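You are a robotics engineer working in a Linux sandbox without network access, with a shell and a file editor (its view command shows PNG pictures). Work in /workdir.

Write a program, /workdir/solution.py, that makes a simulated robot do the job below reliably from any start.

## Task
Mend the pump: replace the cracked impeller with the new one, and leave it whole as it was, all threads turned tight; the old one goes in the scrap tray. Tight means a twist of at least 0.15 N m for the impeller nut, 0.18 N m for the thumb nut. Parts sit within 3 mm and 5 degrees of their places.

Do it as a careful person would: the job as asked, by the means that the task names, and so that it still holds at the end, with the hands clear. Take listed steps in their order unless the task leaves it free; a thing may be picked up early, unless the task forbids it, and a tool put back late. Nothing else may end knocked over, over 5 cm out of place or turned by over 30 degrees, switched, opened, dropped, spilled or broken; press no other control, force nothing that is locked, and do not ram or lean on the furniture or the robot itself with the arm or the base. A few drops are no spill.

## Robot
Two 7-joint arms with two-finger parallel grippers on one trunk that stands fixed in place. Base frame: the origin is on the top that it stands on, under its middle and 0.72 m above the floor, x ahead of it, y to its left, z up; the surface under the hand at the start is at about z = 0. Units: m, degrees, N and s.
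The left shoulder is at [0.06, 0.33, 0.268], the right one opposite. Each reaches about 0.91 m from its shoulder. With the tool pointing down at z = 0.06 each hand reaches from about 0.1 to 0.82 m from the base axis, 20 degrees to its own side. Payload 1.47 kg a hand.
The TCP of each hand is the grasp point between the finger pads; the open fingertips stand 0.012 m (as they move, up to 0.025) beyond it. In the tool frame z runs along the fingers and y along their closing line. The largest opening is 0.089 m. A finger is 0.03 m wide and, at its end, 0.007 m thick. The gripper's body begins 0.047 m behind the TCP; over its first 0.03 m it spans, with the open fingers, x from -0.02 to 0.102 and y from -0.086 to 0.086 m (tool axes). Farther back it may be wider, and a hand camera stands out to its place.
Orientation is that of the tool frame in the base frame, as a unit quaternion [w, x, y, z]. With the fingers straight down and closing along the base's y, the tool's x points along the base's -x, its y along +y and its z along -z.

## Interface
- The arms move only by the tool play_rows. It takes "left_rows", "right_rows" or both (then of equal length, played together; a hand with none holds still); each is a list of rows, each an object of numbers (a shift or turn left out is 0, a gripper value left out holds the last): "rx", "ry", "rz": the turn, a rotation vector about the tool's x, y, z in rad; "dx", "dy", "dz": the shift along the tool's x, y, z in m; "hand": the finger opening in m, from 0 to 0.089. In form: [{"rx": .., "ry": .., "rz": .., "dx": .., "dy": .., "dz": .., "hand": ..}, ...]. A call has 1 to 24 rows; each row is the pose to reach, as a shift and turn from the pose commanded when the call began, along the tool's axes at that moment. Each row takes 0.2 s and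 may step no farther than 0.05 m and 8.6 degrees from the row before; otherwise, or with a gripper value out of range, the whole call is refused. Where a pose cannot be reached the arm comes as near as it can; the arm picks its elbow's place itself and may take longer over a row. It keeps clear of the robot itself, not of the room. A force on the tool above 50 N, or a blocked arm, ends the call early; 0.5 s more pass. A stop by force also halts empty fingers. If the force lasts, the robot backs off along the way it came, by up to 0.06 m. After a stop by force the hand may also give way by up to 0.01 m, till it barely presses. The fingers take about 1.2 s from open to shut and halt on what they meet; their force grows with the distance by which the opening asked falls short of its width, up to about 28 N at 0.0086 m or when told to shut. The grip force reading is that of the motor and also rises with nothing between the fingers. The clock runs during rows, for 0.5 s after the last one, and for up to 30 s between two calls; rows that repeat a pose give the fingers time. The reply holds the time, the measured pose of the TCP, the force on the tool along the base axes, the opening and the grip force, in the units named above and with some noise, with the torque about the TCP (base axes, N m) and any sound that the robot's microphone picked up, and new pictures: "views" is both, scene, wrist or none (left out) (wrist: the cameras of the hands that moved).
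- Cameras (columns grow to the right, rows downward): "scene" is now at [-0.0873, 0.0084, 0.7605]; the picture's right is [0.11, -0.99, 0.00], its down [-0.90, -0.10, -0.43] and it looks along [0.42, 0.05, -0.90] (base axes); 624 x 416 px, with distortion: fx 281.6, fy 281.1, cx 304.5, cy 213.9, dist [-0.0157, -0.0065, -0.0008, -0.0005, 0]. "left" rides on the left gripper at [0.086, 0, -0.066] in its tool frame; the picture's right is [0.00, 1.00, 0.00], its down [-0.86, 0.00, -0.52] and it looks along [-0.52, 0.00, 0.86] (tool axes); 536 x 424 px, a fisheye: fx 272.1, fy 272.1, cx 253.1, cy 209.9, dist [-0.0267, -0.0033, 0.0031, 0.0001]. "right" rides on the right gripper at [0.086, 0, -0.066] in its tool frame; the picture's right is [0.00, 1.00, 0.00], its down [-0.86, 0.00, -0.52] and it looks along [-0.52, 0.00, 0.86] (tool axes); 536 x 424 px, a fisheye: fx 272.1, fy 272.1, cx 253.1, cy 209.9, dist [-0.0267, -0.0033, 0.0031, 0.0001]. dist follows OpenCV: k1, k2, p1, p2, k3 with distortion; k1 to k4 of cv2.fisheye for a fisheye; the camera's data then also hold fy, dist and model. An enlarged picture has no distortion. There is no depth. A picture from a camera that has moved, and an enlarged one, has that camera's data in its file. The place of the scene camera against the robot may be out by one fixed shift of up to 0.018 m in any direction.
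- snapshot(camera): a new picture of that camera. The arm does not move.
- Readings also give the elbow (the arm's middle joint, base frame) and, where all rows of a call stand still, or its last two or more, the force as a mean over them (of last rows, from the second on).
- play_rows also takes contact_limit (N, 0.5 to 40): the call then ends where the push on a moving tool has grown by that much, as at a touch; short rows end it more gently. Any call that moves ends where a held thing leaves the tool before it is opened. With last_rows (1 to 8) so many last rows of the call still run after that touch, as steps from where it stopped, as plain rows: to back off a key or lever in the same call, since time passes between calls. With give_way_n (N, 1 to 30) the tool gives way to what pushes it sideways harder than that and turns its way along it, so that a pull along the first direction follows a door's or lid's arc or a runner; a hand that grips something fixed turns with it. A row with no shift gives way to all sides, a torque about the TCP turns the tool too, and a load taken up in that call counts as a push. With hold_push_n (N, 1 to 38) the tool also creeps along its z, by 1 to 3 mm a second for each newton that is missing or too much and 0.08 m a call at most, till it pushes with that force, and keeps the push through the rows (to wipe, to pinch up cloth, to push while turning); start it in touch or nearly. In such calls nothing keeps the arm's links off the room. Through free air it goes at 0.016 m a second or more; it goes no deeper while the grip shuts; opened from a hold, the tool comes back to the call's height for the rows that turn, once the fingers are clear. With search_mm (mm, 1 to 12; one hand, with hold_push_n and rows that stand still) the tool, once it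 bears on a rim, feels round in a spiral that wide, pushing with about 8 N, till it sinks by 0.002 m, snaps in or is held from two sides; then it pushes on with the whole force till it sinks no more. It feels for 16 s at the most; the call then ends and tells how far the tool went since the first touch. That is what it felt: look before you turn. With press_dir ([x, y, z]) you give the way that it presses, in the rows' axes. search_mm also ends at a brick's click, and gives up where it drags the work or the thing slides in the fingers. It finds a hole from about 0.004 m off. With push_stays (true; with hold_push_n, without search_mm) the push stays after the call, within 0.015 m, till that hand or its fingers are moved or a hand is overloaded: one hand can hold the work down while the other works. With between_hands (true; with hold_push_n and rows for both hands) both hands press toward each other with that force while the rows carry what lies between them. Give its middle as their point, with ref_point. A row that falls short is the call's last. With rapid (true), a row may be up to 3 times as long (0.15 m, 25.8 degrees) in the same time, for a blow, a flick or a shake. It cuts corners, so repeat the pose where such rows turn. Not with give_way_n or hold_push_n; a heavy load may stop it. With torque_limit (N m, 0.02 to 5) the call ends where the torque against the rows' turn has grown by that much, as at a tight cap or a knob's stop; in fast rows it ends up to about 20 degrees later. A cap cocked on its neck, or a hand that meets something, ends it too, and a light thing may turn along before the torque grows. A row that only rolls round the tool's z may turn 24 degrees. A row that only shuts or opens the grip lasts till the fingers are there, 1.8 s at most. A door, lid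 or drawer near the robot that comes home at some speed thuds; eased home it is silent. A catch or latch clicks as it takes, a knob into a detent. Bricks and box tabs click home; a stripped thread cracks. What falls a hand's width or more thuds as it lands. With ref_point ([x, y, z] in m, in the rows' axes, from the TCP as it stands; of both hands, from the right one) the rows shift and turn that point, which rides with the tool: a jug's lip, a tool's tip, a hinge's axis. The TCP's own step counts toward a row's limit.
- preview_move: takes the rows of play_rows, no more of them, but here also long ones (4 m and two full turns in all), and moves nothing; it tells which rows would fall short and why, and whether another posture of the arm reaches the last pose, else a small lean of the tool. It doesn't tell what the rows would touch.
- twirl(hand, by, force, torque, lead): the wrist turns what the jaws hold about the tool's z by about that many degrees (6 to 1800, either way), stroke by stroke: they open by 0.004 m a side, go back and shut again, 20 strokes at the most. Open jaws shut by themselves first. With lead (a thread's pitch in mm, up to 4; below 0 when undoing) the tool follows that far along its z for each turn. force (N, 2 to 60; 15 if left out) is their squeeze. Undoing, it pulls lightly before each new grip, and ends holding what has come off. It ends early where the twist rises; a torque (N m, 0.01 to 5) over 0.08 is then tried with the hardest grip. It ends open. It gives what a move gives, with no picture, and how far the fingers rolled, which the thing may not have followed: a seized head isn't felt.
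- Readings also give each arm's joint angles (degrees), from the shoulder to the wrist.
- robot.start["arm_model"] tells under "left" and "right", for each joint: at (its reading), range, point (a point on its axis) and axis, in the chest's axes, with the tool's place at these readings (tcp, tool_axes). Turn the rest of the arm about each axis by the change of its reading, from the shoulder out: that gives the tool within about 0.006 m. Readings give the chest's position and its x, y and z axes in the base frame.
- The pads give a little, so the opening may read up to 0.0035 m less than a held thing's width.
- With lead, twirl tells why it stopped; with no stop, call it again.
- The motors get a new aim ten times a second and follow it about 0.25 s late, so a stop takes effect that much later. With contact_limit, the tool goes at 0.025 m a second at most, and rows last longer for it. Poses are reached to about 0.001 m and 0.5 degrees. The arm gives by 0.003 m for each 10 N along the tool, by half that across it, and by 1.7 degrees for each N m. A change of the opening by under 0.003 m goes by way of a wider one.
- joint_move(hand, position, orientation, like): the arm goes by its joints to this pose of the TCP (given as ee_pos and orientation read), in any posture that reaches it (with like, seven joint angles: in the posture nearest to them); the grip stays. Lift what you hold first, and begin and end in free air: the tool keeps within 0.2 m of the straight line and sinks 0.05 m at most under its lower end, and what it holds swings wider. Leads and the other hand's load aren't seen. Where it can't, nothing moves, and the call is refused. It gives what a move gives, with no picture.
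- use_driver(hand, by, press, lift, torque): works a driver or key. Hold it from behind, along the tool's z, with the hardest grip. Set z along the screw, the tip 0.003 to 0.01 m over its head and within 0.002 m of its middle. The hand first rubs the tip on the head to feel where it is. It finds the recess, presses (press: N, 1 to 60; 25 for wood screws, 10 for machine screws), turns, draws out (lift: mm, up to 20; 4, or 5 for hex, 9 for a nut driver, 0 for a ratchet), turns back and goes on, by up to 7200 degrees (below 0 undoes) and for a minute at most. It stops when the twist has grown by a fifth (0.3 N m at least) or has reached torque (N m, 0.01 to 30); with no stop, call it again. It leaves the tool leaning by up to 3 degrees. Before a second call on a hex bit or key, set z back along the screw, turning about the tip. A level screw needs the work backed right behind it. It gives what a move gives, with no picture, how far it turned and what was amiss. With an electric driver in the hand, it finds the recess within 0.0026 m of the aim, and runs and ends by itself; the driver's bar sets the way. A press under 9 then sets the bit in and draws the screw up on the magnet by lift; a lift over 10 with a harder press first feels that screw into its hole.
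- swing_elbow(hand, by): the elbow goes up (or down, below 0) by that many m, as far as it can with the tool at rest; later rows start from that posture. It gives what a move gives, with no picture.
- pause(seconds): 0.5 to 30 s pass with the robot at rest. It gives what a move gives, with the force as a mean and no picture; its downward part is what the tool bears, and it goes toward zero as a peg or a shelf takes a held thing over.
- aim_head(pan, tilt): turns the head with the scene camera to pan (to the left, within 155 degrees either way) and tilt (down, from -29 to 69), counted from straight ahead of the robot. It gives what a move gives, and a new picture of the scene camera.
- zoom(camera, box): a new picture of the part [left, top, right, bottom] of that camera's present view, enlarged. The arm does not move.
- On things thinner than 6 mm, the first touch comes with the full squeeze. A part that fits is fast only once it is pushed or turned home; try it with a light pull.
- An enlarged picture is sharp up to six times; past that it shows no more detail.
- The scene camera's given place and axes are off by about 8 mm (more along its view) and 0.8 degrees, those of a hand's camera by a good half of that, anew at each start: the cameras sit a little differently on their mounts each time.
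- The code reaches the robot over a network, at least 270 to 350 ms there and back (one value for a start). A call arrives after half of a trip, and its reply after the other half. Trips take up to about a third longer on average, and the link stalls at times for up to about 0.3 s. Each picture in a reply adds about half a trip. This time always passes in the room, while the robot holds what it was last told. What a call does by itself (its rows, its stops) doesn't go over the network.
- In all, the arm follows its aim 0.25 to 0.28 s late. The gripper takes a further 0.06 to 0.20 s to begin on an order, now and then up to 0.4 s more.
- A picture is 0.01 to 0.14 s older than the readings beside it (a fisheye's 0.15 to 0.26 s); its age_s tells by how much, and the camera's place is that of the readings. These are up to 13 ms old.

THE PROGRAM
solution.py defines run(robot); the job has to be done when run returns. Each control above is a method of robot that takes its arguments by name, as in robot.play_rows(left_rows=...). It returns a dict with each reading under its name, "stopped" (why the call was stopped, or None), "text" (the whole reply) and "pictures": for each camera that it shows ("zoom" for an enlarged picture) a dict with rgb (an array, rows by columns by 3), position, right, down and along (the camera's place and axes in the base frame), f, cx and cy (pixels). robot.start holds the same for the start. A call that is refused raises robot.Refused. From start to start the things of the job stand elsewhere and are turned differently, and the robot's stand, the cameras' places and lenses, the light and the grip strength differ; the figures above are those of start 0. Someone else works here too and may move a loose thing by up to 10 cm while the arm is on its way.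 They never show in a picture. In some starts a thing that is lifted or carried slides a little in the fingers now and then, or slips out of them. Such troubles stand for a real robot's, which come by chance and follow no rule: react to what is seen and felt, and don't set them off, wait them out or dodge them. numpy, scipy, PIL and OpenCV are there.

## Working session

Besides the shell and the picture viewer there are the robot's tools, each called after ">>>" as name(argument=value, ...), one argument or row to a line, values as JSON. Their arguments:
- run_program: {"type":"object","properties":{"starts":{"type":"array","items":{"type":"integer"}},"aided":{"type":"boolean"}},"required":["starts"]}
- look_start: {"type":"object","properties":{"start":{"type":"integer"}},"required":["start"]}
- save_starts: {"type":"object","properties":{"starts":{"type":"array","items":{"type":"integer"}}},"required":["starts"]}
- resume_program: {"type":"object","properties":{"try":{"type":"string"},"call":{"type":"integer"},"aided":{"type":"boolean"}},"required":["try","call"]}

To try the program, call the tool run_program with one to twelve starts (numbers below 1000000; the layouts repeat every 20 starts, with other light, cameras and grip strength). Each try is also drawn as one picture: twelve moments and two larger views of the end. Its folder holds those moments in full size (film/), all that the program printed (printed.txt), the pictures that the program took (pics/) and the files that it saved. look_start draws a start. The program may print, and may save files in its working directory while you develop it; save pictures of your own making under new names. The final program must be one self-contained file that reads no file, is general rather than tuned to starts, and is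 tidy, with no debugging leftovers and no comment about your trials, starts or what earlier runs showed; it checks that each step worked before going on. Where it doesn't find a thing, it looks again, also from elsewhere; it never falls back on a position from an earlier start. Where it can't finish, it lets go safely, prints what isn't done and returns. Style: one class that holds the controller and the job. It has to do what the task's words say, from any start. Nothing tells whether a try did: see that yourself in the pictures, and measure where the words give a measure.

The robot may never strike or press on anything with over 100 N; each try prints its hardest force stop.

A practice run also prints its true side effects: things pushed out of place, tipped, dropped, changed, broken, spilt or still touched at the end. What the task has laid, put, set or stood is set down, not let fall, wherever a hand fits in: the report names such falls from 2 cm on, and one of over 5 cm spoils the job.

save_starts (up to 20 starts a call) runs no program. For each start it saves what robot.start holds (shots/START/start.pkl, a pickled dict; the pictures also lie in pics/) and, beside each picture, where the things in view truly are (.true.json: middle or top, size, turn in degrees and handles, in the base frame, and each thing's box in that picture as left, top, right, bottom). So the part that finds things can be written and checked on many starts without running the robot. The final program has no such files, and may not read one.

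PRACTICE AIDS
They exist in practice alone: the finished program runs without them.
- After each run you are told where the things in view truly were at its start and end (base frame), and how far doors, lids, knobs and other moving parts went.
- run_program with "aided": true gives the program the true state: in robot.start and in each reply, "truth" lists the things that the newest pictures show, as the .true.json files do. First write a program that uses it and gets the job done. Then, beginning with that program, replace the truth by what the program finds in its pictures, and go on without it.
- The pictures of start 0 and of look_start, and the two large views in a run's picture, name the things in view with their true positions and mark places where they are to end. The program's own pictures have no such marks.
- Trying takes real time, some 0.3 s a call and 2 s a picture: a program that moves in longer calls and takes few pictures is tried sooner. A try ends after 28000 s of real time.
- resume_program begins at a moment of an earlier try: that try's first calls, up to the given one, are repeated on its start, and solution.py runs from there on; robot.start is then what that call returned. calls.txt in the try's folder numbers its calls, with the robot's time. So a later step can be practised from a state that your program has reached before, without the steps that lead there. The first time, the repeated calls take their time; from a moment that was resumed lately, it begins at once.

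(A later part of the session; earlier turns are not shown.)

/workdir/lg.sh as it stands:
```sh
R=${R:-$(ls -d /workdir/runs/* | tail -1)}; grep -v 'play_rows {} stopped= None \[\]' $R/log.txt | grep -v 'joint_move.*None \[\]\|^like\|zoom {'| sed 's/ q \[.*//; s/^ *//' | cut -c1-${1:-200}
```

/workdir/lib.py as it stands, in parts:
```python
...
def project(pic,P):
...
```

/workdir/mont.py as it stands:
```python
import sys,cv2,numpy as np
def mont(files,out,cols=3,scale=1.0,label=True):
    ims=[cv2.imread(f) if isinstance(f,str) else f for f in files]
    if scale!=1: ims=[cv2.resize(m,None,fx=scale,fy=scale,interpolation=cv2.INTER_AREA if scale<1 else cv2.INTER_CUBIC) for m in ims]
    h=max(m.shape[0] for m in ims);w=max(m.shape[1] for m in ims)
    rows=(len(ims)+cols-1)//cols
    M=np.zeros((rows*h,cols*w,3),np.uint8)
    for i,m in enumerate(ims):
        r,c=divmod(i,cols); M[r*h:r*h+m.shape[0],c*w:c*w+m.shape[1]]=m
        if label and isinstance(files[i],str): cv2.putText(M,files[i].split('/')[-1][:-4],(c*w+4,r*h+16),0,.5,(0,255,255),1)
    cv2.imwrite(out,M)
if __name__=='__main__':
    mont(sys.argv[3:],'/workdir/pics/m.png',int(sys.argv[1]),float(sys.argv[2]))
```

View /workdir/pics/m.png

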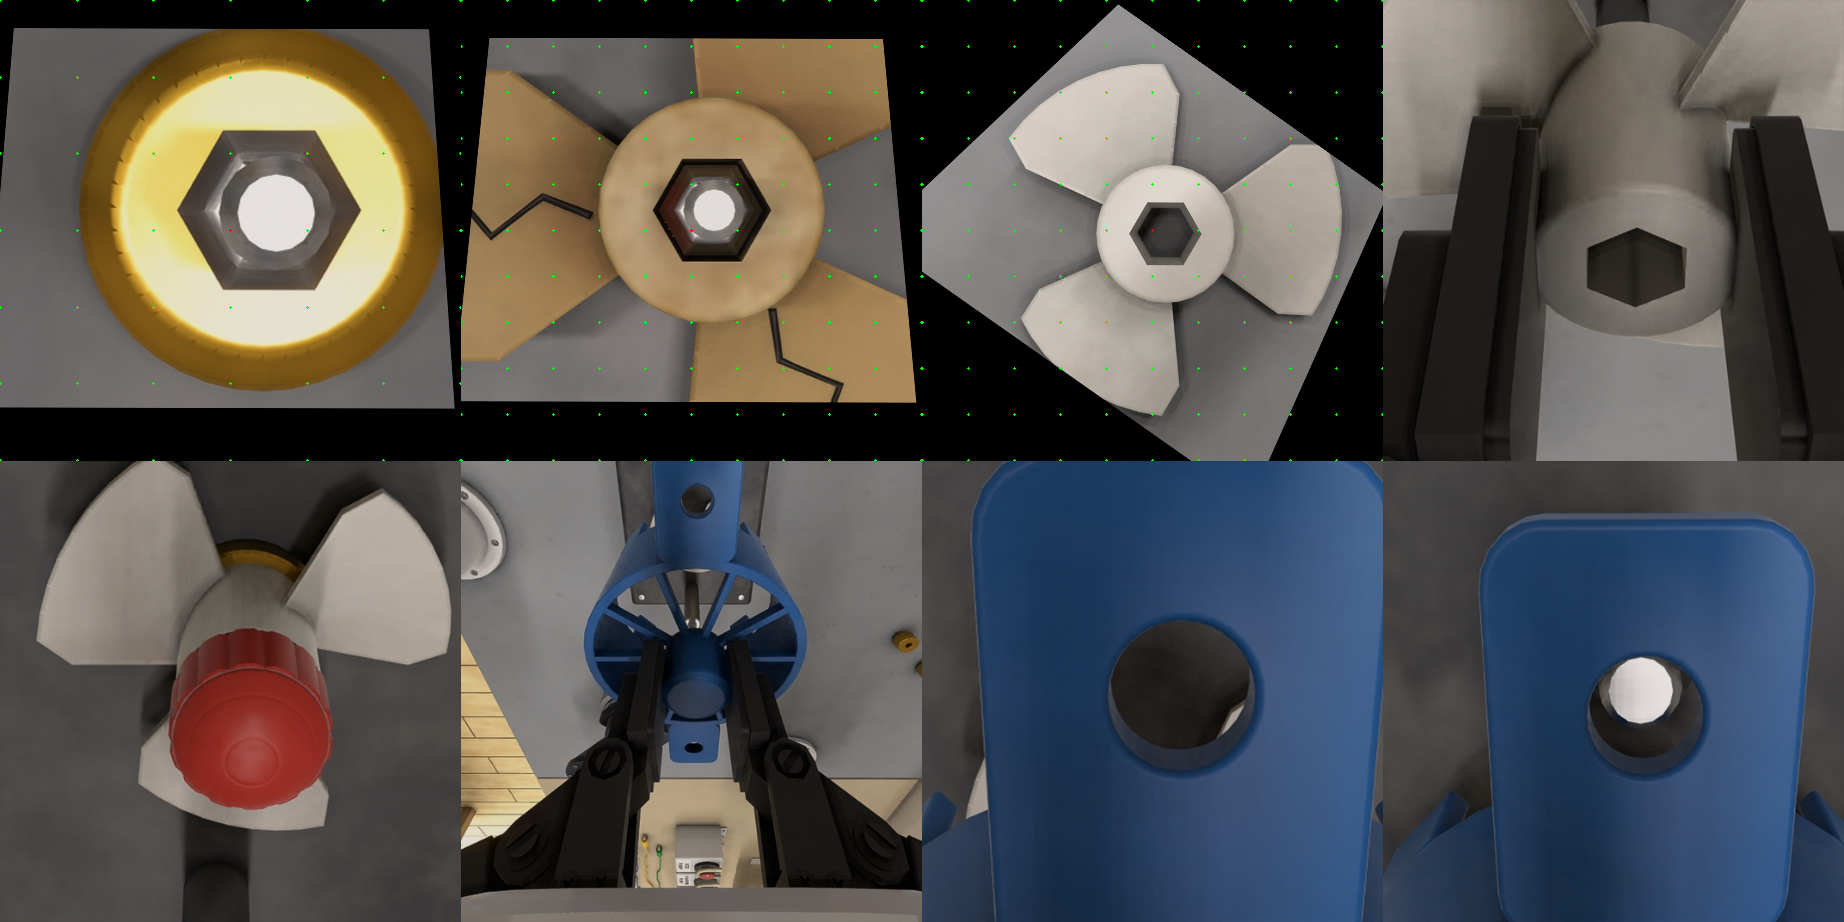

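>>> save_starts(
  starts=[20,21,22,23,24,25,26,27,28,29,30,31,32,33,34,35,36,37,38,39],
)

```text
shots/20: start.pkl, pics/000_scene.true.json, pics/000_right.true.json, pics/000_left.true.json
shots/21: start.pkl, pics/000_scene.true.json, pics/000_right.true.json, pics/000_left.true.json
shots/22: start.pkl, pics/000_scene.true.json, pics/000_right.true.json, pics/000_left.true.json
shots/23: start.pkl, pics/000_scene.true.json, pics/000_right.true.json, pics/000_left.true.json
shots/24: start.pkl, pics/000_scene.true.json, pics/000_right.true.json, pics/000_left.true.json
shots/25: start.pkl, pics/000_scene.true.json, pics/000_right.true.json, pics/000_left.true.json
shots/26: start.pkl, pics/000_scene.true.json, pics/000_right.true.json, pics/000_left.true.json
shots/27: start.pkl, pics/000_scene.true.json, pics/000_right.true.json, pics/000_left.true.json
shots/28: start.pkl, pics/000_scene.true.json, pics/000_right.true.json, pics/000_left.true.json
shots/29: start.pkl, pics/000_scene.true.json, pics/000_right.true.json, pics/000_left.true.json
shots/30: start.pkl, pics/000_scene.true.json, pics/000_right.true.json, pics/000_left.true.json
shots/31: start.pkl, pics/000_scene.true.json, pics/000_right.true.json, pics/000_left.true.json
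shots/32: start.pkl, pics/000_scene.true.json, pics/000_right.true.json, pics/000_left.true.json
shots/33: start.pkl, pics/000_scene.true.json, pics/000_right.true.json, pics/000_left.true.json
shots/34: start.pkl, pics/000_scene.true.json, pics/000_right.true.json, pics/000_left.true.json
shots/35: start.pkl, pics/000_scene.true.json, pics/000_right.true.json, pics/000_left.true.json
shots/36: start.pkl, pics/000_scene.true.json, pics/000_right.true.json, pics/000_left.true.json
shots/37: start.pkl, pics/000_scene.true.json, pics/000_right.true.json, pics/000_left.true.json
shots/38: start.pkl, pics/000_scene.true.json, pics/000_right.true.json, pics/000_left.true.json
shots/39: start.pkl, pics/000_scene.true.json, pics/000_right.true.json, pics/000_left.true.json
```

>>> save_starts(
  starts=[40,41,42,43,44,45,46,47,48,49,50,51,52,53,54,55,56,57,58,59],
)

```text
shots/40: start.pkl, pics/000_scene.true.json, pics/000_right.true.json, pics/000_left.true.json
shots/41: start.pkl, pics/000_scene.true.json, pics/000_right.true.json, pics/000_left.true.json
shots/42: start.pkl, pics/000_scene.true.json, pics/000_right.true.json, pics/000_left.true.json
shots/43: start.pkl, pics/000_scene.true.json, pics/000_right.true.json, pics/000_left.true.json
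shots/44: start.pkl, pics/000_scene.true.json, pics/000_right.true.json, pics/000_left.true.json
shots/45: start.pkl, pics/000_scene.true.json, pics/000_right.true.json, pics/000_left.true.json
shots/46: start.pkl, pics/000_scene.true.json, pics/000_right.true.json, pics/000_left.true.json
shots/47: start.pkl, pics/000_scene.true.json, pics/000_right.true.json, pics/000_left.true.json
shots/48: start.pkl, pics/000_scene.true.json, pics/000_right.true.json, pics/000_left.true.json
shots/49: start.pkl, pics/000_scene.true.json, pics/000_right.true.json, pics/000_left.true.json
shots/50: start.pkl, pics/000_scene.true.json, pics/000_right.true.json, pics/000_left.true.json
shots/51: start.pkl, pics/000_scene.true.json, pics/000_right.true.json, pics/000_left.true.json
shots/52: start.pkl, pics/000_scene.true.json, pics/000_right.true.json, pics/000_left.true.json
shots/53: start.pkl, pics/000_scene.true.json, pics/000_right.true.json, pics/000_left.true.json
shots/54: start.pkl, pics/000_scene.true.json, pics/000_right.true.json, pics/000_left.true.json
shots/55: start.pkl, pics/000_scene.true.json, pics/000_right.true.json, pics/000_left.true.json
shots/56: start.pkl, pics/000_scene.true.json, pics/000_right.true.json, pics/000_left.true.json
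shots/57: start.pkl, pics/000_scene.true.json, pics/000_right.true.json, pics/000_left.true.json
shots/58: start.pkl, pics/000_scene.true.json, pics/000_right.true.json, pics/000_left.true.json
shots/59: start.pkl, pics/000_scene.true.json, pics/000_right.true.json, pics/000_left.true.json
```

```bash
cd /workdir
python3 - <<'E'
from lib import *
from mont import mont
ims=[]
for i in [0,2,15,17,26,33,44,51]:
    s=pickle.load(open(f'shots/{i}/start.pkl','rb'))
    for c in ['scene','right']:
        a=np.log(cv2.GaussianBlur(s['pictures'][c]['rgb'].astype(np.float32),(0,0),1.2)+4)
        br=a[...,2]-a[...,0]
        uv=project(s['pictures'][c],[[.3,-.12,0]] if i%20!=15 else [[.3,0,0]])[0].astype(int).clip(0,400)
        m=cv2.applyColorMap(np.clip((br-br[uv[1],uv[0]])*600+160,0,255).astype(np.uint8),cv2.COLORMAP_JET)
        ims.append(cv2.resize(m,(470,330)))
mont(ims,'pics/m.png',4)
E
```

```text
(no output)
```

View /workdir/pics/m.png

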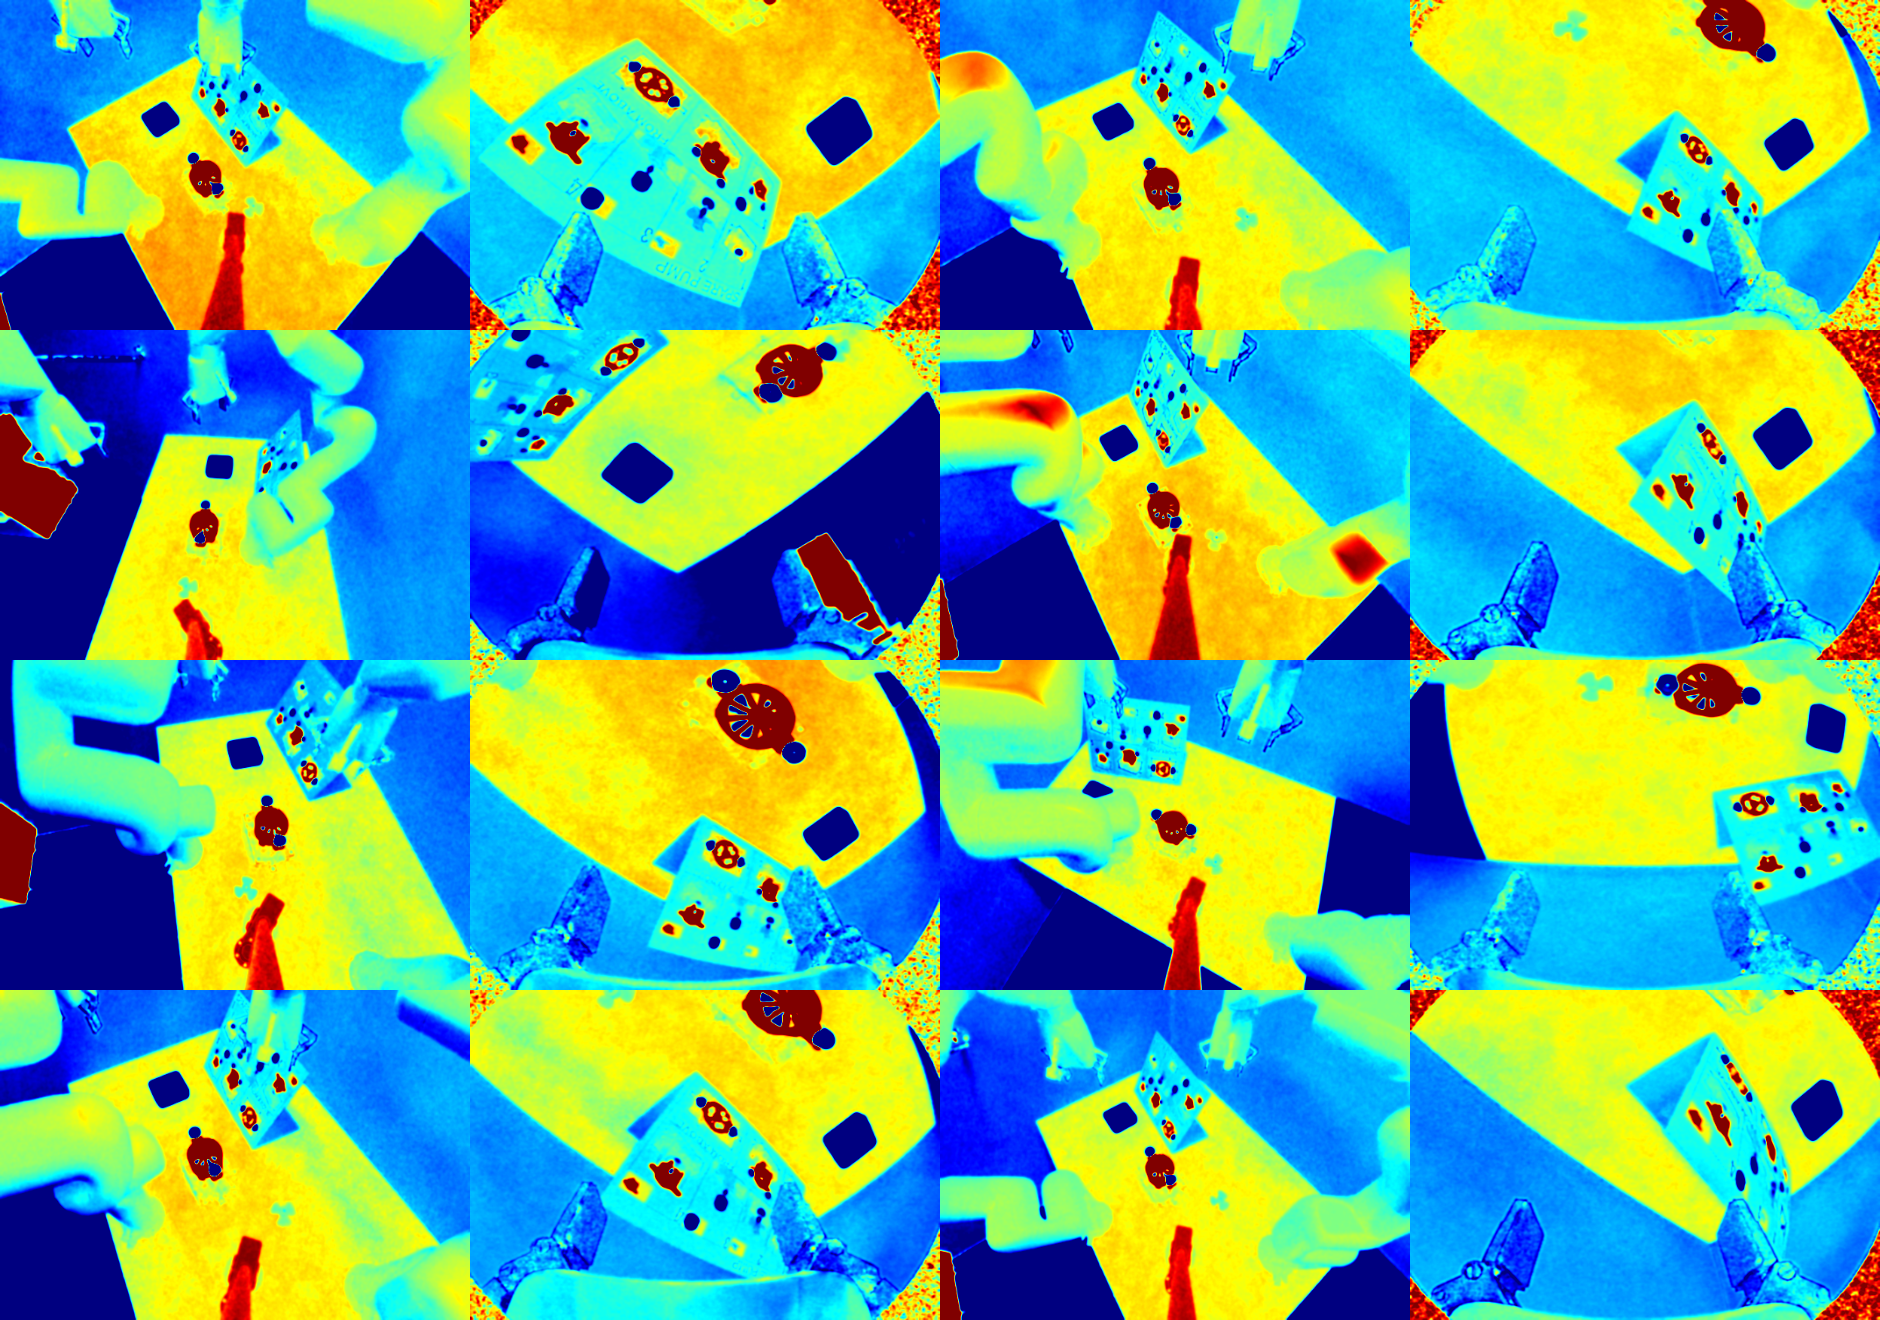

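```bash
cd /workdir && ls && cat lib.py
```

```text
__pycache__
dev1.py
lg.sh
lib.py
mont.py
pics
runs
shots
solution.py
start0
import numpy as np, cv2, pickle
from scipy.spatial.transform import Rotation as Rot
np.set_printoptions(precision=4,suppress=True,linewidth=200)
def quat2R(q): return Rot.from_quat([q[1],q[2],q[3],q[0]]).as_matrix()
def R2quat(R):
    q=Rot.from_matrix(R).as_quat(); return [float(q[3]),float(q[0]),float(q[1]),float(q[2])]
def down(yaw,tilt=0):
    """tool down, tool x (camera side) pointing at heading yaw (deg)"""
    a=np.radians(yaw); x=np.array([np.cos(a),np.sin(a),0]); z=np.array([0,0,-1.])
    R=np.column_stack([x,np.cross(z,x),z])
    return R@Rot.from_rotvec([0,np.radians(tilt),0]).as_matrix()
def project(pic,P):
    P=np.atleast_2d(P)-pic['position']
    x,y,z=P@pic['right'],P@pic['down'],P@pic['along']
    fy=pic.get('fy',pic['f']); d=pic.get('dist')
    if pic.get('model')=='fisheye':
        r=np.hypot(x,y)+1e-12; t=np.arctan2(r,z); td=t*(1+d[0]*t**2+d[1]*t**4+d[2]*t**6+d[3]*t**8)
        a,b=x/r*td,y/r*td
    else:
        a,b=x/z,y/z
        if d is not None:
            r2=a*a+b*b; k=1+d[0]*r2+d[1]*r2**2+d[4]*r2**3
            a,b=a*k+2*d[2]*a*b+d[3]*(r2+2*a*a), b*k+d[2]*(r2+2*b*b)+2*d[3]*a*b
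    return np.column_stack([pic['cx']+pic['f']*a,pic['cy']+fy*b])
class Dev:
    def __init__(s,robot):
        s.r=robot; s.st=dict(robot.start); s.n=0; s.log=[]
    def call(s,name,quiet=False,**k):
        try: r=getattr(s.r,name)(**k)
        except s.r.Refused as e:
            print('REFUSED',name,e); return None
        s.n+=1
        for a,b in r.items():
            if a not in('pictures','text'): s.st[a]=b
        known=('time_s','left_','right_','chest','head pan')
        extra=[l for l in r["text"].split("\n") if not l.startswith(known) and "joints allow" not in l]
        kk={a:b for a,b in k.items() if 'rows' not in a}
        if not quiet: print(f'[{s.n}] t={s.st["time_s"]}',name,kk,'stopped=',r.get('stopped'),extra)
        if r.get('pictures'):
            s.log.append(dict(n=s.n,st={a:b for a,b in s.st.items() if a not in('pictures','text')},pictures=r['pictures']))
        return r
    def save(s): pickle.dump(s.log,open('log.pkl','wb'))
    def pose(s,h): return np.array(s.st[h+'_ee_pos']),quat2R(s.st[h+'_orientation'])
    def show(s,h,tag=''):
        p,R=s.pose(h)
        print('    ',tag,h,p,'yaw %.1f'%np.degrees(np.arctan2(R[1,0],R[0,0])),'z',R[:2,2],'F',s.st[h+'_ft_force'],'T',s.st[h+'_ft_torque'],'gap',s.st[h+'_finger_gap'],s.st[h+'_gripper_force'],'q',s.st[h+'_joint angles'])
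    def rows(s,h,p,R=None,hand=None,step=0.04,rstep=8,hold=0):
        p0,R0=s.pose(h)
        d=R0.T@(np.array(p)-p0); rv=np.zeros(3) if R is None else Rot.from_matrix(R0.T@R).as_rotvec()
        n=int(max(1,np.ceil(np.linalg.norm(d)/step),np.ceil(np.degrees(np.linalg.norm(rv))/rstep)))
        out=[]
        for i in list(range(1,n+1))+[n]*hold:
            row=dict(zip(('dx','dy','dz','rx','ry','rz'),map(float,np.r_[d,rv]*i/n)))
            if hand is not None: row['hand']=hand
            out.append(row)
        return out
    def move(s,h,p,R=None,hand=None,step=0.04,rstep=8,hold=0,**k):
        for _ in range(6):
            rows=s.rows(h,p,R,hand,step,rstep,hold)
            r=s.call('play_rows',**{h+'_rows':rows[:24]},**(k if len(rows)<=24 else {a:b for a,b in k.items() if a!='views'}))
            s.show(h)
            if len(rows)<=24 or r is None or r['stopped']: return r
    def play(s,h,rows,**k):
        r=s.call('play_rows',**{h+'_rows':rows},**k); s.show(h); return r
    def grip(s,h,w,**k): return s.play(h,[{'hand':w}],**k)
    def cam(s,h):
        p,R=s.pose(h)
        if not hasattr(s,'intr'): s.intr={}
        if h not in s.intr:
            pic=s.r.start['pictures'].get(h) or s.call('snapshot',camera=h)['pictures'][h]
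            s.intr[h]={k:v for k,v in pic.items() if k!='rgb'}
        c=dict(s.intr[h]); c.update(position=p+R@[.086,0,-.066],right=R@[0,1,0],down=R@[-.856,0,-.517],along=R@[-.517,0,.856]); return c
    def zoom_at(s,h,P,rad):
        P=np.array(P); uv=project(s.cam(h),P+rad*np.r_[np.eye(3),-np.eye(3)])
        c=uv.mean(0); w=np.abs(uv-c).max()
        box=[max(0,c[0]-w),max(0,c[1]-w),min(536,c[0]+w),min(424,c[1]+w)]
        r=s.call('zoom',camera=h,box=[int(round(b)) for b in box])
        return r and r['pictures']['zoom']

from scipy.optimize import least_squares
def fk(m,q,chest=np.array([0,0,.268])):
    R=np.eye(3); t=np.zeros(3); pts=[]
    for a,p,q0,qq in zip(m['axis'],m['point'],m['at'],q):
        a=np.array(a)/np.linalg.norm(a); p=np.array(p); pts.append(R@p+t+chest)
        Rj=Rot.from_rotvec(a*np.radians(qq-q0)).as_matrix()
        t=t+R@(p-Rj@p); R=R@Rj
    return R@m['tcp']+t+chest, R@np.array(m['tool_axes']).T, pts
def ik(m,p,R):
    sh=m['point'][0]; head=np.degrees(np.arctan2(p[1]-sh[1],p[0]-sh[0])); sg=m['axis'][0][2]
    yaw=np.degrees(np.arctan2(R[1,0],R[0,0]))
    q0=np.array([sg*head,0,0,60,0,60,sg*((head-yaw+180)%360-180)])
    def f(q):
        a,B,_=fk(m,q); return np.r_[(a-p)*10,Rot.from_matrix(B@R.T).as_rotvec(),q[2]*1e-2]
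    return least_squares(f,q0).x
def jm(d,h,p,R):
    q=ik(d.model[h],np.array(p),R); print('like',q)
    r=d.call('joint_move',hand=h,position=[float(x) for x in p],orientation=R2quat(R),like=[float(x) for x in q]); d.show(h); return r
def ray(pic,uv):
    uv=np.atleast_2d(uv).astype(float); fy=pic.get('fy',pic['f']); K=np.array([[pic['f'],0,pic['cx']],[0,fy,pic['cy']],[0,0,1]])
    if pic.get('model')=='fisheye': ab=cv2.fisheye.undistortPoints(uv[:,None],K,np.array(pic['dist']))[:,0]
    else: ab=cv2.undistortPoints(uv[:,None],K,np.array(pic.get('dist',[0]*5),float))[:,0]
    return ab[:,:1]*pic['right']+ab[:,1:]*pic['down']+pic['along']
def onz(pic,uv,z):
    r=ray(pic,uv); return pic['position']+r*((z-pic['position'][2])/r[:,2:])
def ortho(pic,c,half,res,z,yaw=0):
    g=np.arange(-half,half+res/2,res); X,Y=np.meshgrid(g,-g); a=np.radians(yaw)
    P=np.stack([c[0]+X*np.cos(a)-Y*np.sin(a),c[1]+X*np.sin(a)+Y*np.cos(a),X*0+z],-1)
    uv=project(pic,P.reshape(-1,3)).reshape(*X.shape,2).astype(np.float32)
    return cv2.remap(pic['rgb'],uv,None,cv2.INTER_LINEAR)
import json
def loadpic(f):
    p={k:(np.array(v) if isinstance(v,list) else v) for k,v in json.load(open(f[:-4]+'.json')).items()}
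    p['rgb']=cv2.imread(f)[:,:,::-1].copy(); return p

import sys
def tolog():
    sys.stdout=open('log.txt','w',buffering=1)
class Arm:
    """tracks commanded pose, tool down"""
    def __init__(s,d,h): s.d=d; s.h=h; s.sync(True)
    def sync(s,ori=False):
        p,R=s.d.pose(s.h); s.p=p
        y=np.degrees(np.arctan2(R[1,0],R[0,0]))
        s.yaw=y if ori else s.yaw+(y-s.yaw+180)%360-180
        if ori:
            sh=.33 if s.h=='left' else -.33; head=np.degrees(np.arctan2(p[1]-sh,p[0]-.06)); s.yaw=head+(y-head+180)%360-180
    def jm(s,p,yaw):
        jm(s.d,s.h,p,down(yaw)); s.p=np.array(p,float); s.yaw=yaw
    def path(s,*segs,**k):
        """segs: dict(p=,z=,dz=,yaw=,hand=,step=,rstep=,hold=)"""
        R0=down(s.yaw); p0=s.p.copy(); y0=s.yaw; p=p0.copy(); y=y0; rows=[]
        for g in segs:
            q=np.array(g.get('p',p),float)
            if 'z' in g: q[2]=g['z']
            q[2]+=g.get('dz',0); w=g.get('yaw',y)
            n=int(max(1,np.ceil(np.linalg.norm(q-p)/g.get('step',.04)-1e-9),np.ceil(abs(w-y)/g.get('rstep',8)-1e-9)))
            for i in list(range(1,n+1))+[n]*g.get('hold',0):
                v=R0.T@(p+(q-p)*i/n-p0); r=dict(dx=float(v[0]),dy=float(v[1]),dz=float(v[2]),rz=float(-np.radians(y+(w-y)*i/n-y0)))
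                if 'hand' in g: r['hand']=g['hand']
                rows.append(r)
            p,y=q,w
        r=s.d.call('play_rows',**{s.h+'_rows':rows},**k)
        if r is None: return
        s.p,s.yaw=p,y
        if r['stopped'] or 'hold_push_n' in k:
            if y!=y0: s.sync(True)
            else: s.p=np.r_[p[:2],s.d.pose(s.h)[0][2]] if 'search_mm' not in k else s.d.pose(s.h)[0]
        s.d.show(s.h,'cmd %s %.0f mean %s'%(s.p,s.yaw,r.get(s.h+'_mean force')))
        return r
    def truth(s,name):
        print('      TRUTH',[(t['centre'],t['yaw'],t['tilt'],t['foot_top_z']) for t in s.d.st['truth'] if t['name']==name])
```

```bash
cd /workdir && cat dev1.py && cat solution.py && cat mont.py lg.sh && ls runs
```

```text
import sys,time; sys.path.insert(0,'/workdir')
from lib import *
def unscrew(a,P,z,mid,w,name,sign=1,half=150,nmax=14):
    d=a.d
    a.jm([*P,.23],mid)
    a.path(dict(hand=w+.012),dict(yaw=mid-sign*half,rstep=23))
    a.path(dict(z=z,step=.02))
    d.zoom_at(a.h,[*P,z-.02],.04)
    for i in range(nmax):
        if i==0:
            a.path(dict(hand=0))
            for j in range(4): a.path(dict(yaw=a.yaw+3*sign,hold=1)); a.truth(name)
        r=a.path(dict(hand=0),dict(yaw=mid+sign*half,rstep=23,dz=.00125*2*half/360))
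        if r is None:
            r=a.path(dict(hand=0),dict(yaw=mid+sign*half,rstep=23),dict(dz=.00125*2*half/360))
        r=a.path(dict(dz=.002,hold=3)); a.truth(name)
        if r[a.h+'_mean force'][2]>-1:
            r=a.path(dict(dz=.002,hold=3)); a.truth(name)
            if r[a.h+'_mean force'][2]>-1: break
            a.path(dict(dz=-.002))
        a.path(dict(dz=-.002),dict(hand=w+.012),dict(yaw=mid-sign*half,rstep=23))
    else: return False
    a.path(dict(dz=.015,step=.005),dict(z=.23),dict(yaw=mid,rstep=23))
    d.zoom_at(a.h,[*P,.21],.03)
    d.zoom_at(a.h,[*P,z-.02],.02)
    return True
def put(a,P,yaw,z,w):
    a.jm([*P,a.p[2]],yaw)
    a.path(dict(z=z+.008)); a.path(dict(z=z-.005,step=.002),contact_limit=4)
    a.path(dict(hand=w),dict(z=z+.05)); a.d.zoom_at(a.h,[*P,z-.02],.05); a.path(dict(z=.25))

def resume(robot,start):
    tolog(); d=Dev(robot); S=pickle.load(open(f'/workdir/shots/{start}/start.pkl','rb')); d.model=S['arm_model']
    d.intr={h:{k:v for k,v in S['pictures'][h].items() if k!='rgb'} for h in('left','right')}
    d.call('pause',seconds=.5); return d
def pick(a,P,yaw,z,w):
    a.path(dict(z=.23)); a.jm([*P,.23],yaw); a.path(dict(z=z+.03,hand=w)); a.path(dict(z=z,step=.01)); a.path(dict(hand=0)); a.path(dict(z=.27))
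def screw(a,P,z,mid,w,name,lead,half=150,nmax=12,final=25):
    d=a.d
    a.jm([*P,.23],mid); a.path(dict(yaw=mid+half,rstep=23)); a.path(dict(z=z+.02)); 
    a.path(dict(z=z+.002,step=.002),contact_limit=4); a.truth(name)
    a.path(dict(dz=-.001,hold=2)); a.truth(name)
    for i in range(nmax):
        r=a.path(dict(hand=w-.004),dict(yaw=mid-half,rstep=23,dz=-lead*2*half/360),torque_limit=.08); a.truth(name)
        if r['stopped']: break
        a.path(dict(hand=w+.012),dict(yaw=mid+half,rstep=23))
    a.path(dict(hand=w+.012),dict(yaw=mid+60,rstep=23)); a.truth(name); a.path(dict(hand=0))
    for j in range(final):
        r=a.path(dict(yaw=a.yaw-3,hold=1)); a.truth(name)
        if abs(r['right_ft_torque'][2])>.4: break
    a.path(dict(hand=w+.012),dict(z=.23)); a.truth(name)
import sys,time; sys.path.insert(0,'/workdir')
from dev1 import *
def run(robot):
    d=resume(robot,3); a=Arm(d,'right')
    c=np.array([0.2758,0.1485]); u=np.array([1,1])/2**.5
    A=c+u*.063; B=c-u*.063
    try:
        n=np.array([.245,-.116])-.0027*np.array([np.cos(np.radians(-5)),np.sin(np.radians(-5))])
        pick(a,n,55,.044,.04); a.truth('new impeller')
        a.jm([*c,.23],45); d.zoom_at(a.h,[*c,.21],.03); a.truth('new impeller')
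        a.path(dict(z=.172)); a.path(dict(z=.12,step=.003),contact_limit=5); a.truth('new impeller')
        a.path(dict(hand=.04),dict(z=.2)); a.truth('new impeller'); d.zoom_at(a.h,[*c,.10],.045)
        pick(a,[.361,-.361],45,.028,.04); a.truth('impeller nut')
        screw(a,c,.138,65,.025,'impeller nut',.001); a.truth('new impeller'); d.zoom_at(a.h,[*c,.11],.045)
        pick(a,[.401,-.06],45,.094,.04); a.truth('impeller guard')
        a.jm([*c,.27],45); d.zoom_at(a.h,[*c,.24],.07);d.zoom_at(a.h,[*A,.24],.02)
        a.path(dict(z=.195,step=.02)); d.zoom_at(a.h,[*A,.165],.025);a.path(dict(z=.16,step=.003),contact_limit=5); a.truth('impeller guard')
        a.path(dict(hand=.04),dict(z=.22)); a.truth('impeller guard')
        pick(a,[.36,-.199],45,.027,.045)
        screw(a,B,.167,70,.028,'thumb nut',.00125,final=40)
    finally: d.save()
import sys,cv2,numpy as np
def mont(files,out,cols=3,scale=1.0,label=True):
    ims=[cv2.imread(f) if isinstance(f,str) else f for f in files]
    if scale!=1: ims=[cv2.resize(m,None,fx=scale,fy=scale,interpolation=cv2.INTER_AREA if scale<1 else cv2.INTER_CUBIC) for m in ims]
    h=max(m.shape[0] for m in ims);w=max(m.shape[1] for m in ims)
    rows=(len(ims)+cols-1)//cols
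    M=np.zeros((rows*h,cols*w,3),np.uint8)
    for i,m in enumerate(ims):
        r,c=divmod(i,cols); M[r*h:r*h+m.shape[0],c*w:c*w+m.shape[1]]=m
        if label and isinstance(files[i],str): cv2.putText(M,files[i].split('/')[-1][:-4],(c*w+4,r*h+16),0,.5,(0,255,255),1)
    cv2.imwrite(out,M)
if __name__=='__main__':
    mont(sys.argv[3:],'/workdir/pics/m.png',int(sys.argv[1]),float(sys.argv[2]))
R=${R:-$(ls -d /workdir/runs/* | tail -1)}; grep -v 'play_rows {} stopped= None \[\]' $R/log.txt | grep -v 'joint_move.*None \[\]\|^like\|zoom {'| sed 's/ q \[.*//; s/^ *//' | cut -c1-${1:-200}
002_start1
003_start10
004_start10
005_start3
006_start23
006_start3
006_start43
007_start3
008_start3
009_start3
010_start3
```

View /workdir/start0/pics/000_scene.png

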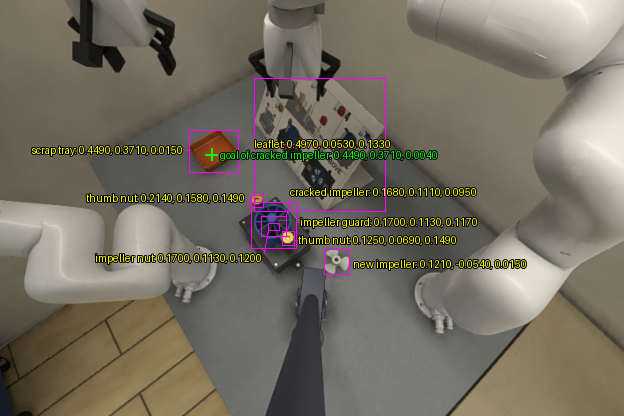

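```bash
cd /workdir && python3 mont.py 4 0.75 $(for i in $(seq 0 19); do echo shots/$i/pics/000_scene.png; done) && python3 - <<'E'
import json,numpy as np,pickle
for i in range(20):
    T={}
    for c in('scene','left','right'):
        try:t=json.load(open(f'/workdir/shots/{i}/pics/000_{c}.true.json'))
        except Exception as e: continue
        if isinstance(t,dict): t=t.get('things',t)
        for x in t: T[(x['name'],tuple(x.get('centre',x.get('top',[0,0,0]))))]=x
    S=pickle.load(open(f'/workdir/shots/{i}/start.pkl','rb'))
    s=' '.join(f"{k[0][:7]}({k[1][0]:.3f},{k[1][1]:.3f},{v.get('yaw')})" for k,v in T.items() if k[0] not in('thumb nut','impeller nut','cracked impeller','pump'))
    print(i,s,'L',np.round(S['left_ee_pos'],2),'R',np.round(S['right_ee_pos'],2),S['head pan, tilt'])
E
```

```text
0 new imp(0.121,-0.054,145.0) impelle(0.170,0.113,-135.0) pump sc(0.449,0.371,-135.0) leaflet(0.497,0.053,-139.0) scrap t(0.449,0.371,-135.0) L [0.32 0.33 0.44] R [0.38 0.08 0.34] [6.6, 64.7]
1 new imp(0.204,-0.136,-175.0) impelle(0.170,0.113,-135.0) pump sc(0.449,0.371,-135.0) leaflet(0.559,0.140,-145.0) scrap t(0.449,0.371,-135.0) L [0.33 0.46 0.41] R [0.39 0.06 0.33] [11.1, 62.0]
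2 new imp(0.246,-0.156,35.0) impelle(0.240,0.113,-135.0) pump sc(0.520,0.371,-135.0) L [0.24 0.69 0.36] R [ 0.39 -0.05  0.42] [11.7, 59.4]
3 new imp(0.245,-0.116,-5.0) impelle(0.276,0.148,-135.0) pump sc(0.555,0.407,-135.0) leaflet(0.640,0.053,-118.0) scrap t(0.555,0.407,-135.0) L [0.32 0.42 0.39] R [0.39 0.01 0.41] [9.5, 59.0]
4 new imp(0.190,-0.071,-165.0) impelle(0.240,0.184,-135.0) pump sc(0.520,0.442,-135.0) scrap t(0.520,0.442,-135.0) leaflet(0.591,0.145,-137.0) L [0.38 0.48 0.34] R [0.32 0.04 0.39] [7.9, 61.2]
5 new imp(0.195,-0.090,141.0) impelle(0.240,0.113,-135.0) pump sc(0.520,0.371,-135.0) L [0.35 0.3  0.44] R [0.32 0.03 0.42] [9.9, 60.3]
6 new imp(0.069,0.087,-98.0) impelle(0.240,0.113,-135.0) pump sc(0.520,0.371,-135.0) scrap t(0.520,0.371,-135.0) L [0.36 0.46 0.41] R [0.32 0.04 0.39] [33.0, 63.9]
7 new imp(0.220,-0.130,-46.0) impelle(0.205,0.148,-135.0) pump sc(0.484,0.407,-135.0) leaflet(0.564,0.222,-133.0) L [0.33 0.37 0.44] R [0.32 0.04 0.4 ] [14.7, 60.4]
8 new imp(0.174,-0.038,56.0) impelle(0.205,0.148,-135.0) pump sc(0.484,0.407,-135.0) leaflet(0.553,0.152,-135.0) scrap t(0.484,0.407,-135.0) L [0.34 0.39 0.39] R [0.39 0.02 0.39] [15.1, 61.3]
9 new imp(0.107,0.090,-131.0) impelle(0.240,0.184,-135.0) pump sc(0.520,0.442,-135.0) leaflet(0.553,0.093,-134.0) L [0.36 0.54 0.44] R [0.46 0.02 0.34] [49.9, 56.8]
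10 new imp(0.214,-0.057,-42.0) impelle(0.240,0.200,-90.0) pump sc(0.255,0.580,-90.0) leaflet(0.502,0.398,-78.0) scrap t(0.255,0.580,-90.0) L [0.39 0.45 0.39] R [0.39 0.02 0.36] [22.3, 63.6]
11 new imp(0.211,-0.122,101.0) impelle(0.240,0.113,-135.0) pump sc(0.520,0.371,-135.0) leaflet(0.604,0.150,-142.0) scrap t(0.520,0.371,-135.0) L [0.44 0.46 0.42] R [ 0.46 -0.03  0.36] [8.2, 61.4]
12 new imp(0.244,-0.166,-138.0) impelle(0.240,0.113,-135.0) pump sc(0.520,0.371,-135.0) scrap t(0.520,0.371,-135.0) L [0.34 0.31 0.41] R [0.32 0.   0.44] [9.1, 59.7]
13 new imp(0.177,-0.036,-21.0) impelle(0.190,0.150,-90.0) pump sc(0.205,0.530,-90.0) leaflet(0.470,0.455,-75.0) scrap t(0.205,0.530,-90.0) L [0.34 0.43 0.41] R [0.38 0.08 0.36] [36.1, 63.2]
14 new imp(0.023,-0.112,-54.0) impelle(0.170,0.042,-135.0) pump sc(0.449,0.301,-135.0) leaflet(0.616,0.093,-141.0) scrap t(0.449,0.301,-135.0) L [0.28 0.27 0.42] R [ 0.46 -0.02  0.36] [9.2, 67.7]
15 new imp(0.121,-0.040,117.0) impelle(0.219,-0.205,135.0) pump sc(0.477,-0.484,135.0) leaflet(0.223,-0.627,131.0) L [ 0.39 -0.01  0.43] R [ 0.35 -0.36  0.43] [-40.1, 55.3]
16 new imp(0.270,0.284,9.0) impelle(0.170,0.113,-135.0) pump sc(0.449,0.371,-135.0) leaflet(0.488,0.090,-148.0) scrap t(0.449,0.371,-135.0) L [0.32 0.34 0.41] R [0.32 0.04 0.4 ] [41.7, 68.4]
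17 new imp(0.110,-0.111,57.0) impelle(0.134,0.078,-135.0) pump sc(0.414,0.336,-135.0) leaflet(0.572,0.170,-143.0) scrap t(0.414,0.336,-135.0) L [0.4  0.43 0.41] R [0.39 0.01 0.4 ] [12.0, 65.6]
18 new imp(0.105,-0.037,-141.0) impelle(0.170,0.113,-135.0) pump sc(0.449,0.371,-135.0) scrap t(0.449,0.371,-135.0) leaflet(0.518,0.034,-140.0) L [0.36 0.4  0.36] R [0.32 0.06 0.4 ] [11.9, 64.4]
19 new imp(0.229,-0.014,-152.0) impelle(0.240,0.200,-90.0) pump sc(0.255,0.580,-90.0) leaflet(0.503,0.447,-110.0) scrap t(0.255,0.580,-90.0) L [0.33 0.42 0.38] R [0.46 0.01 0.34] [32.9, 62.7]
```

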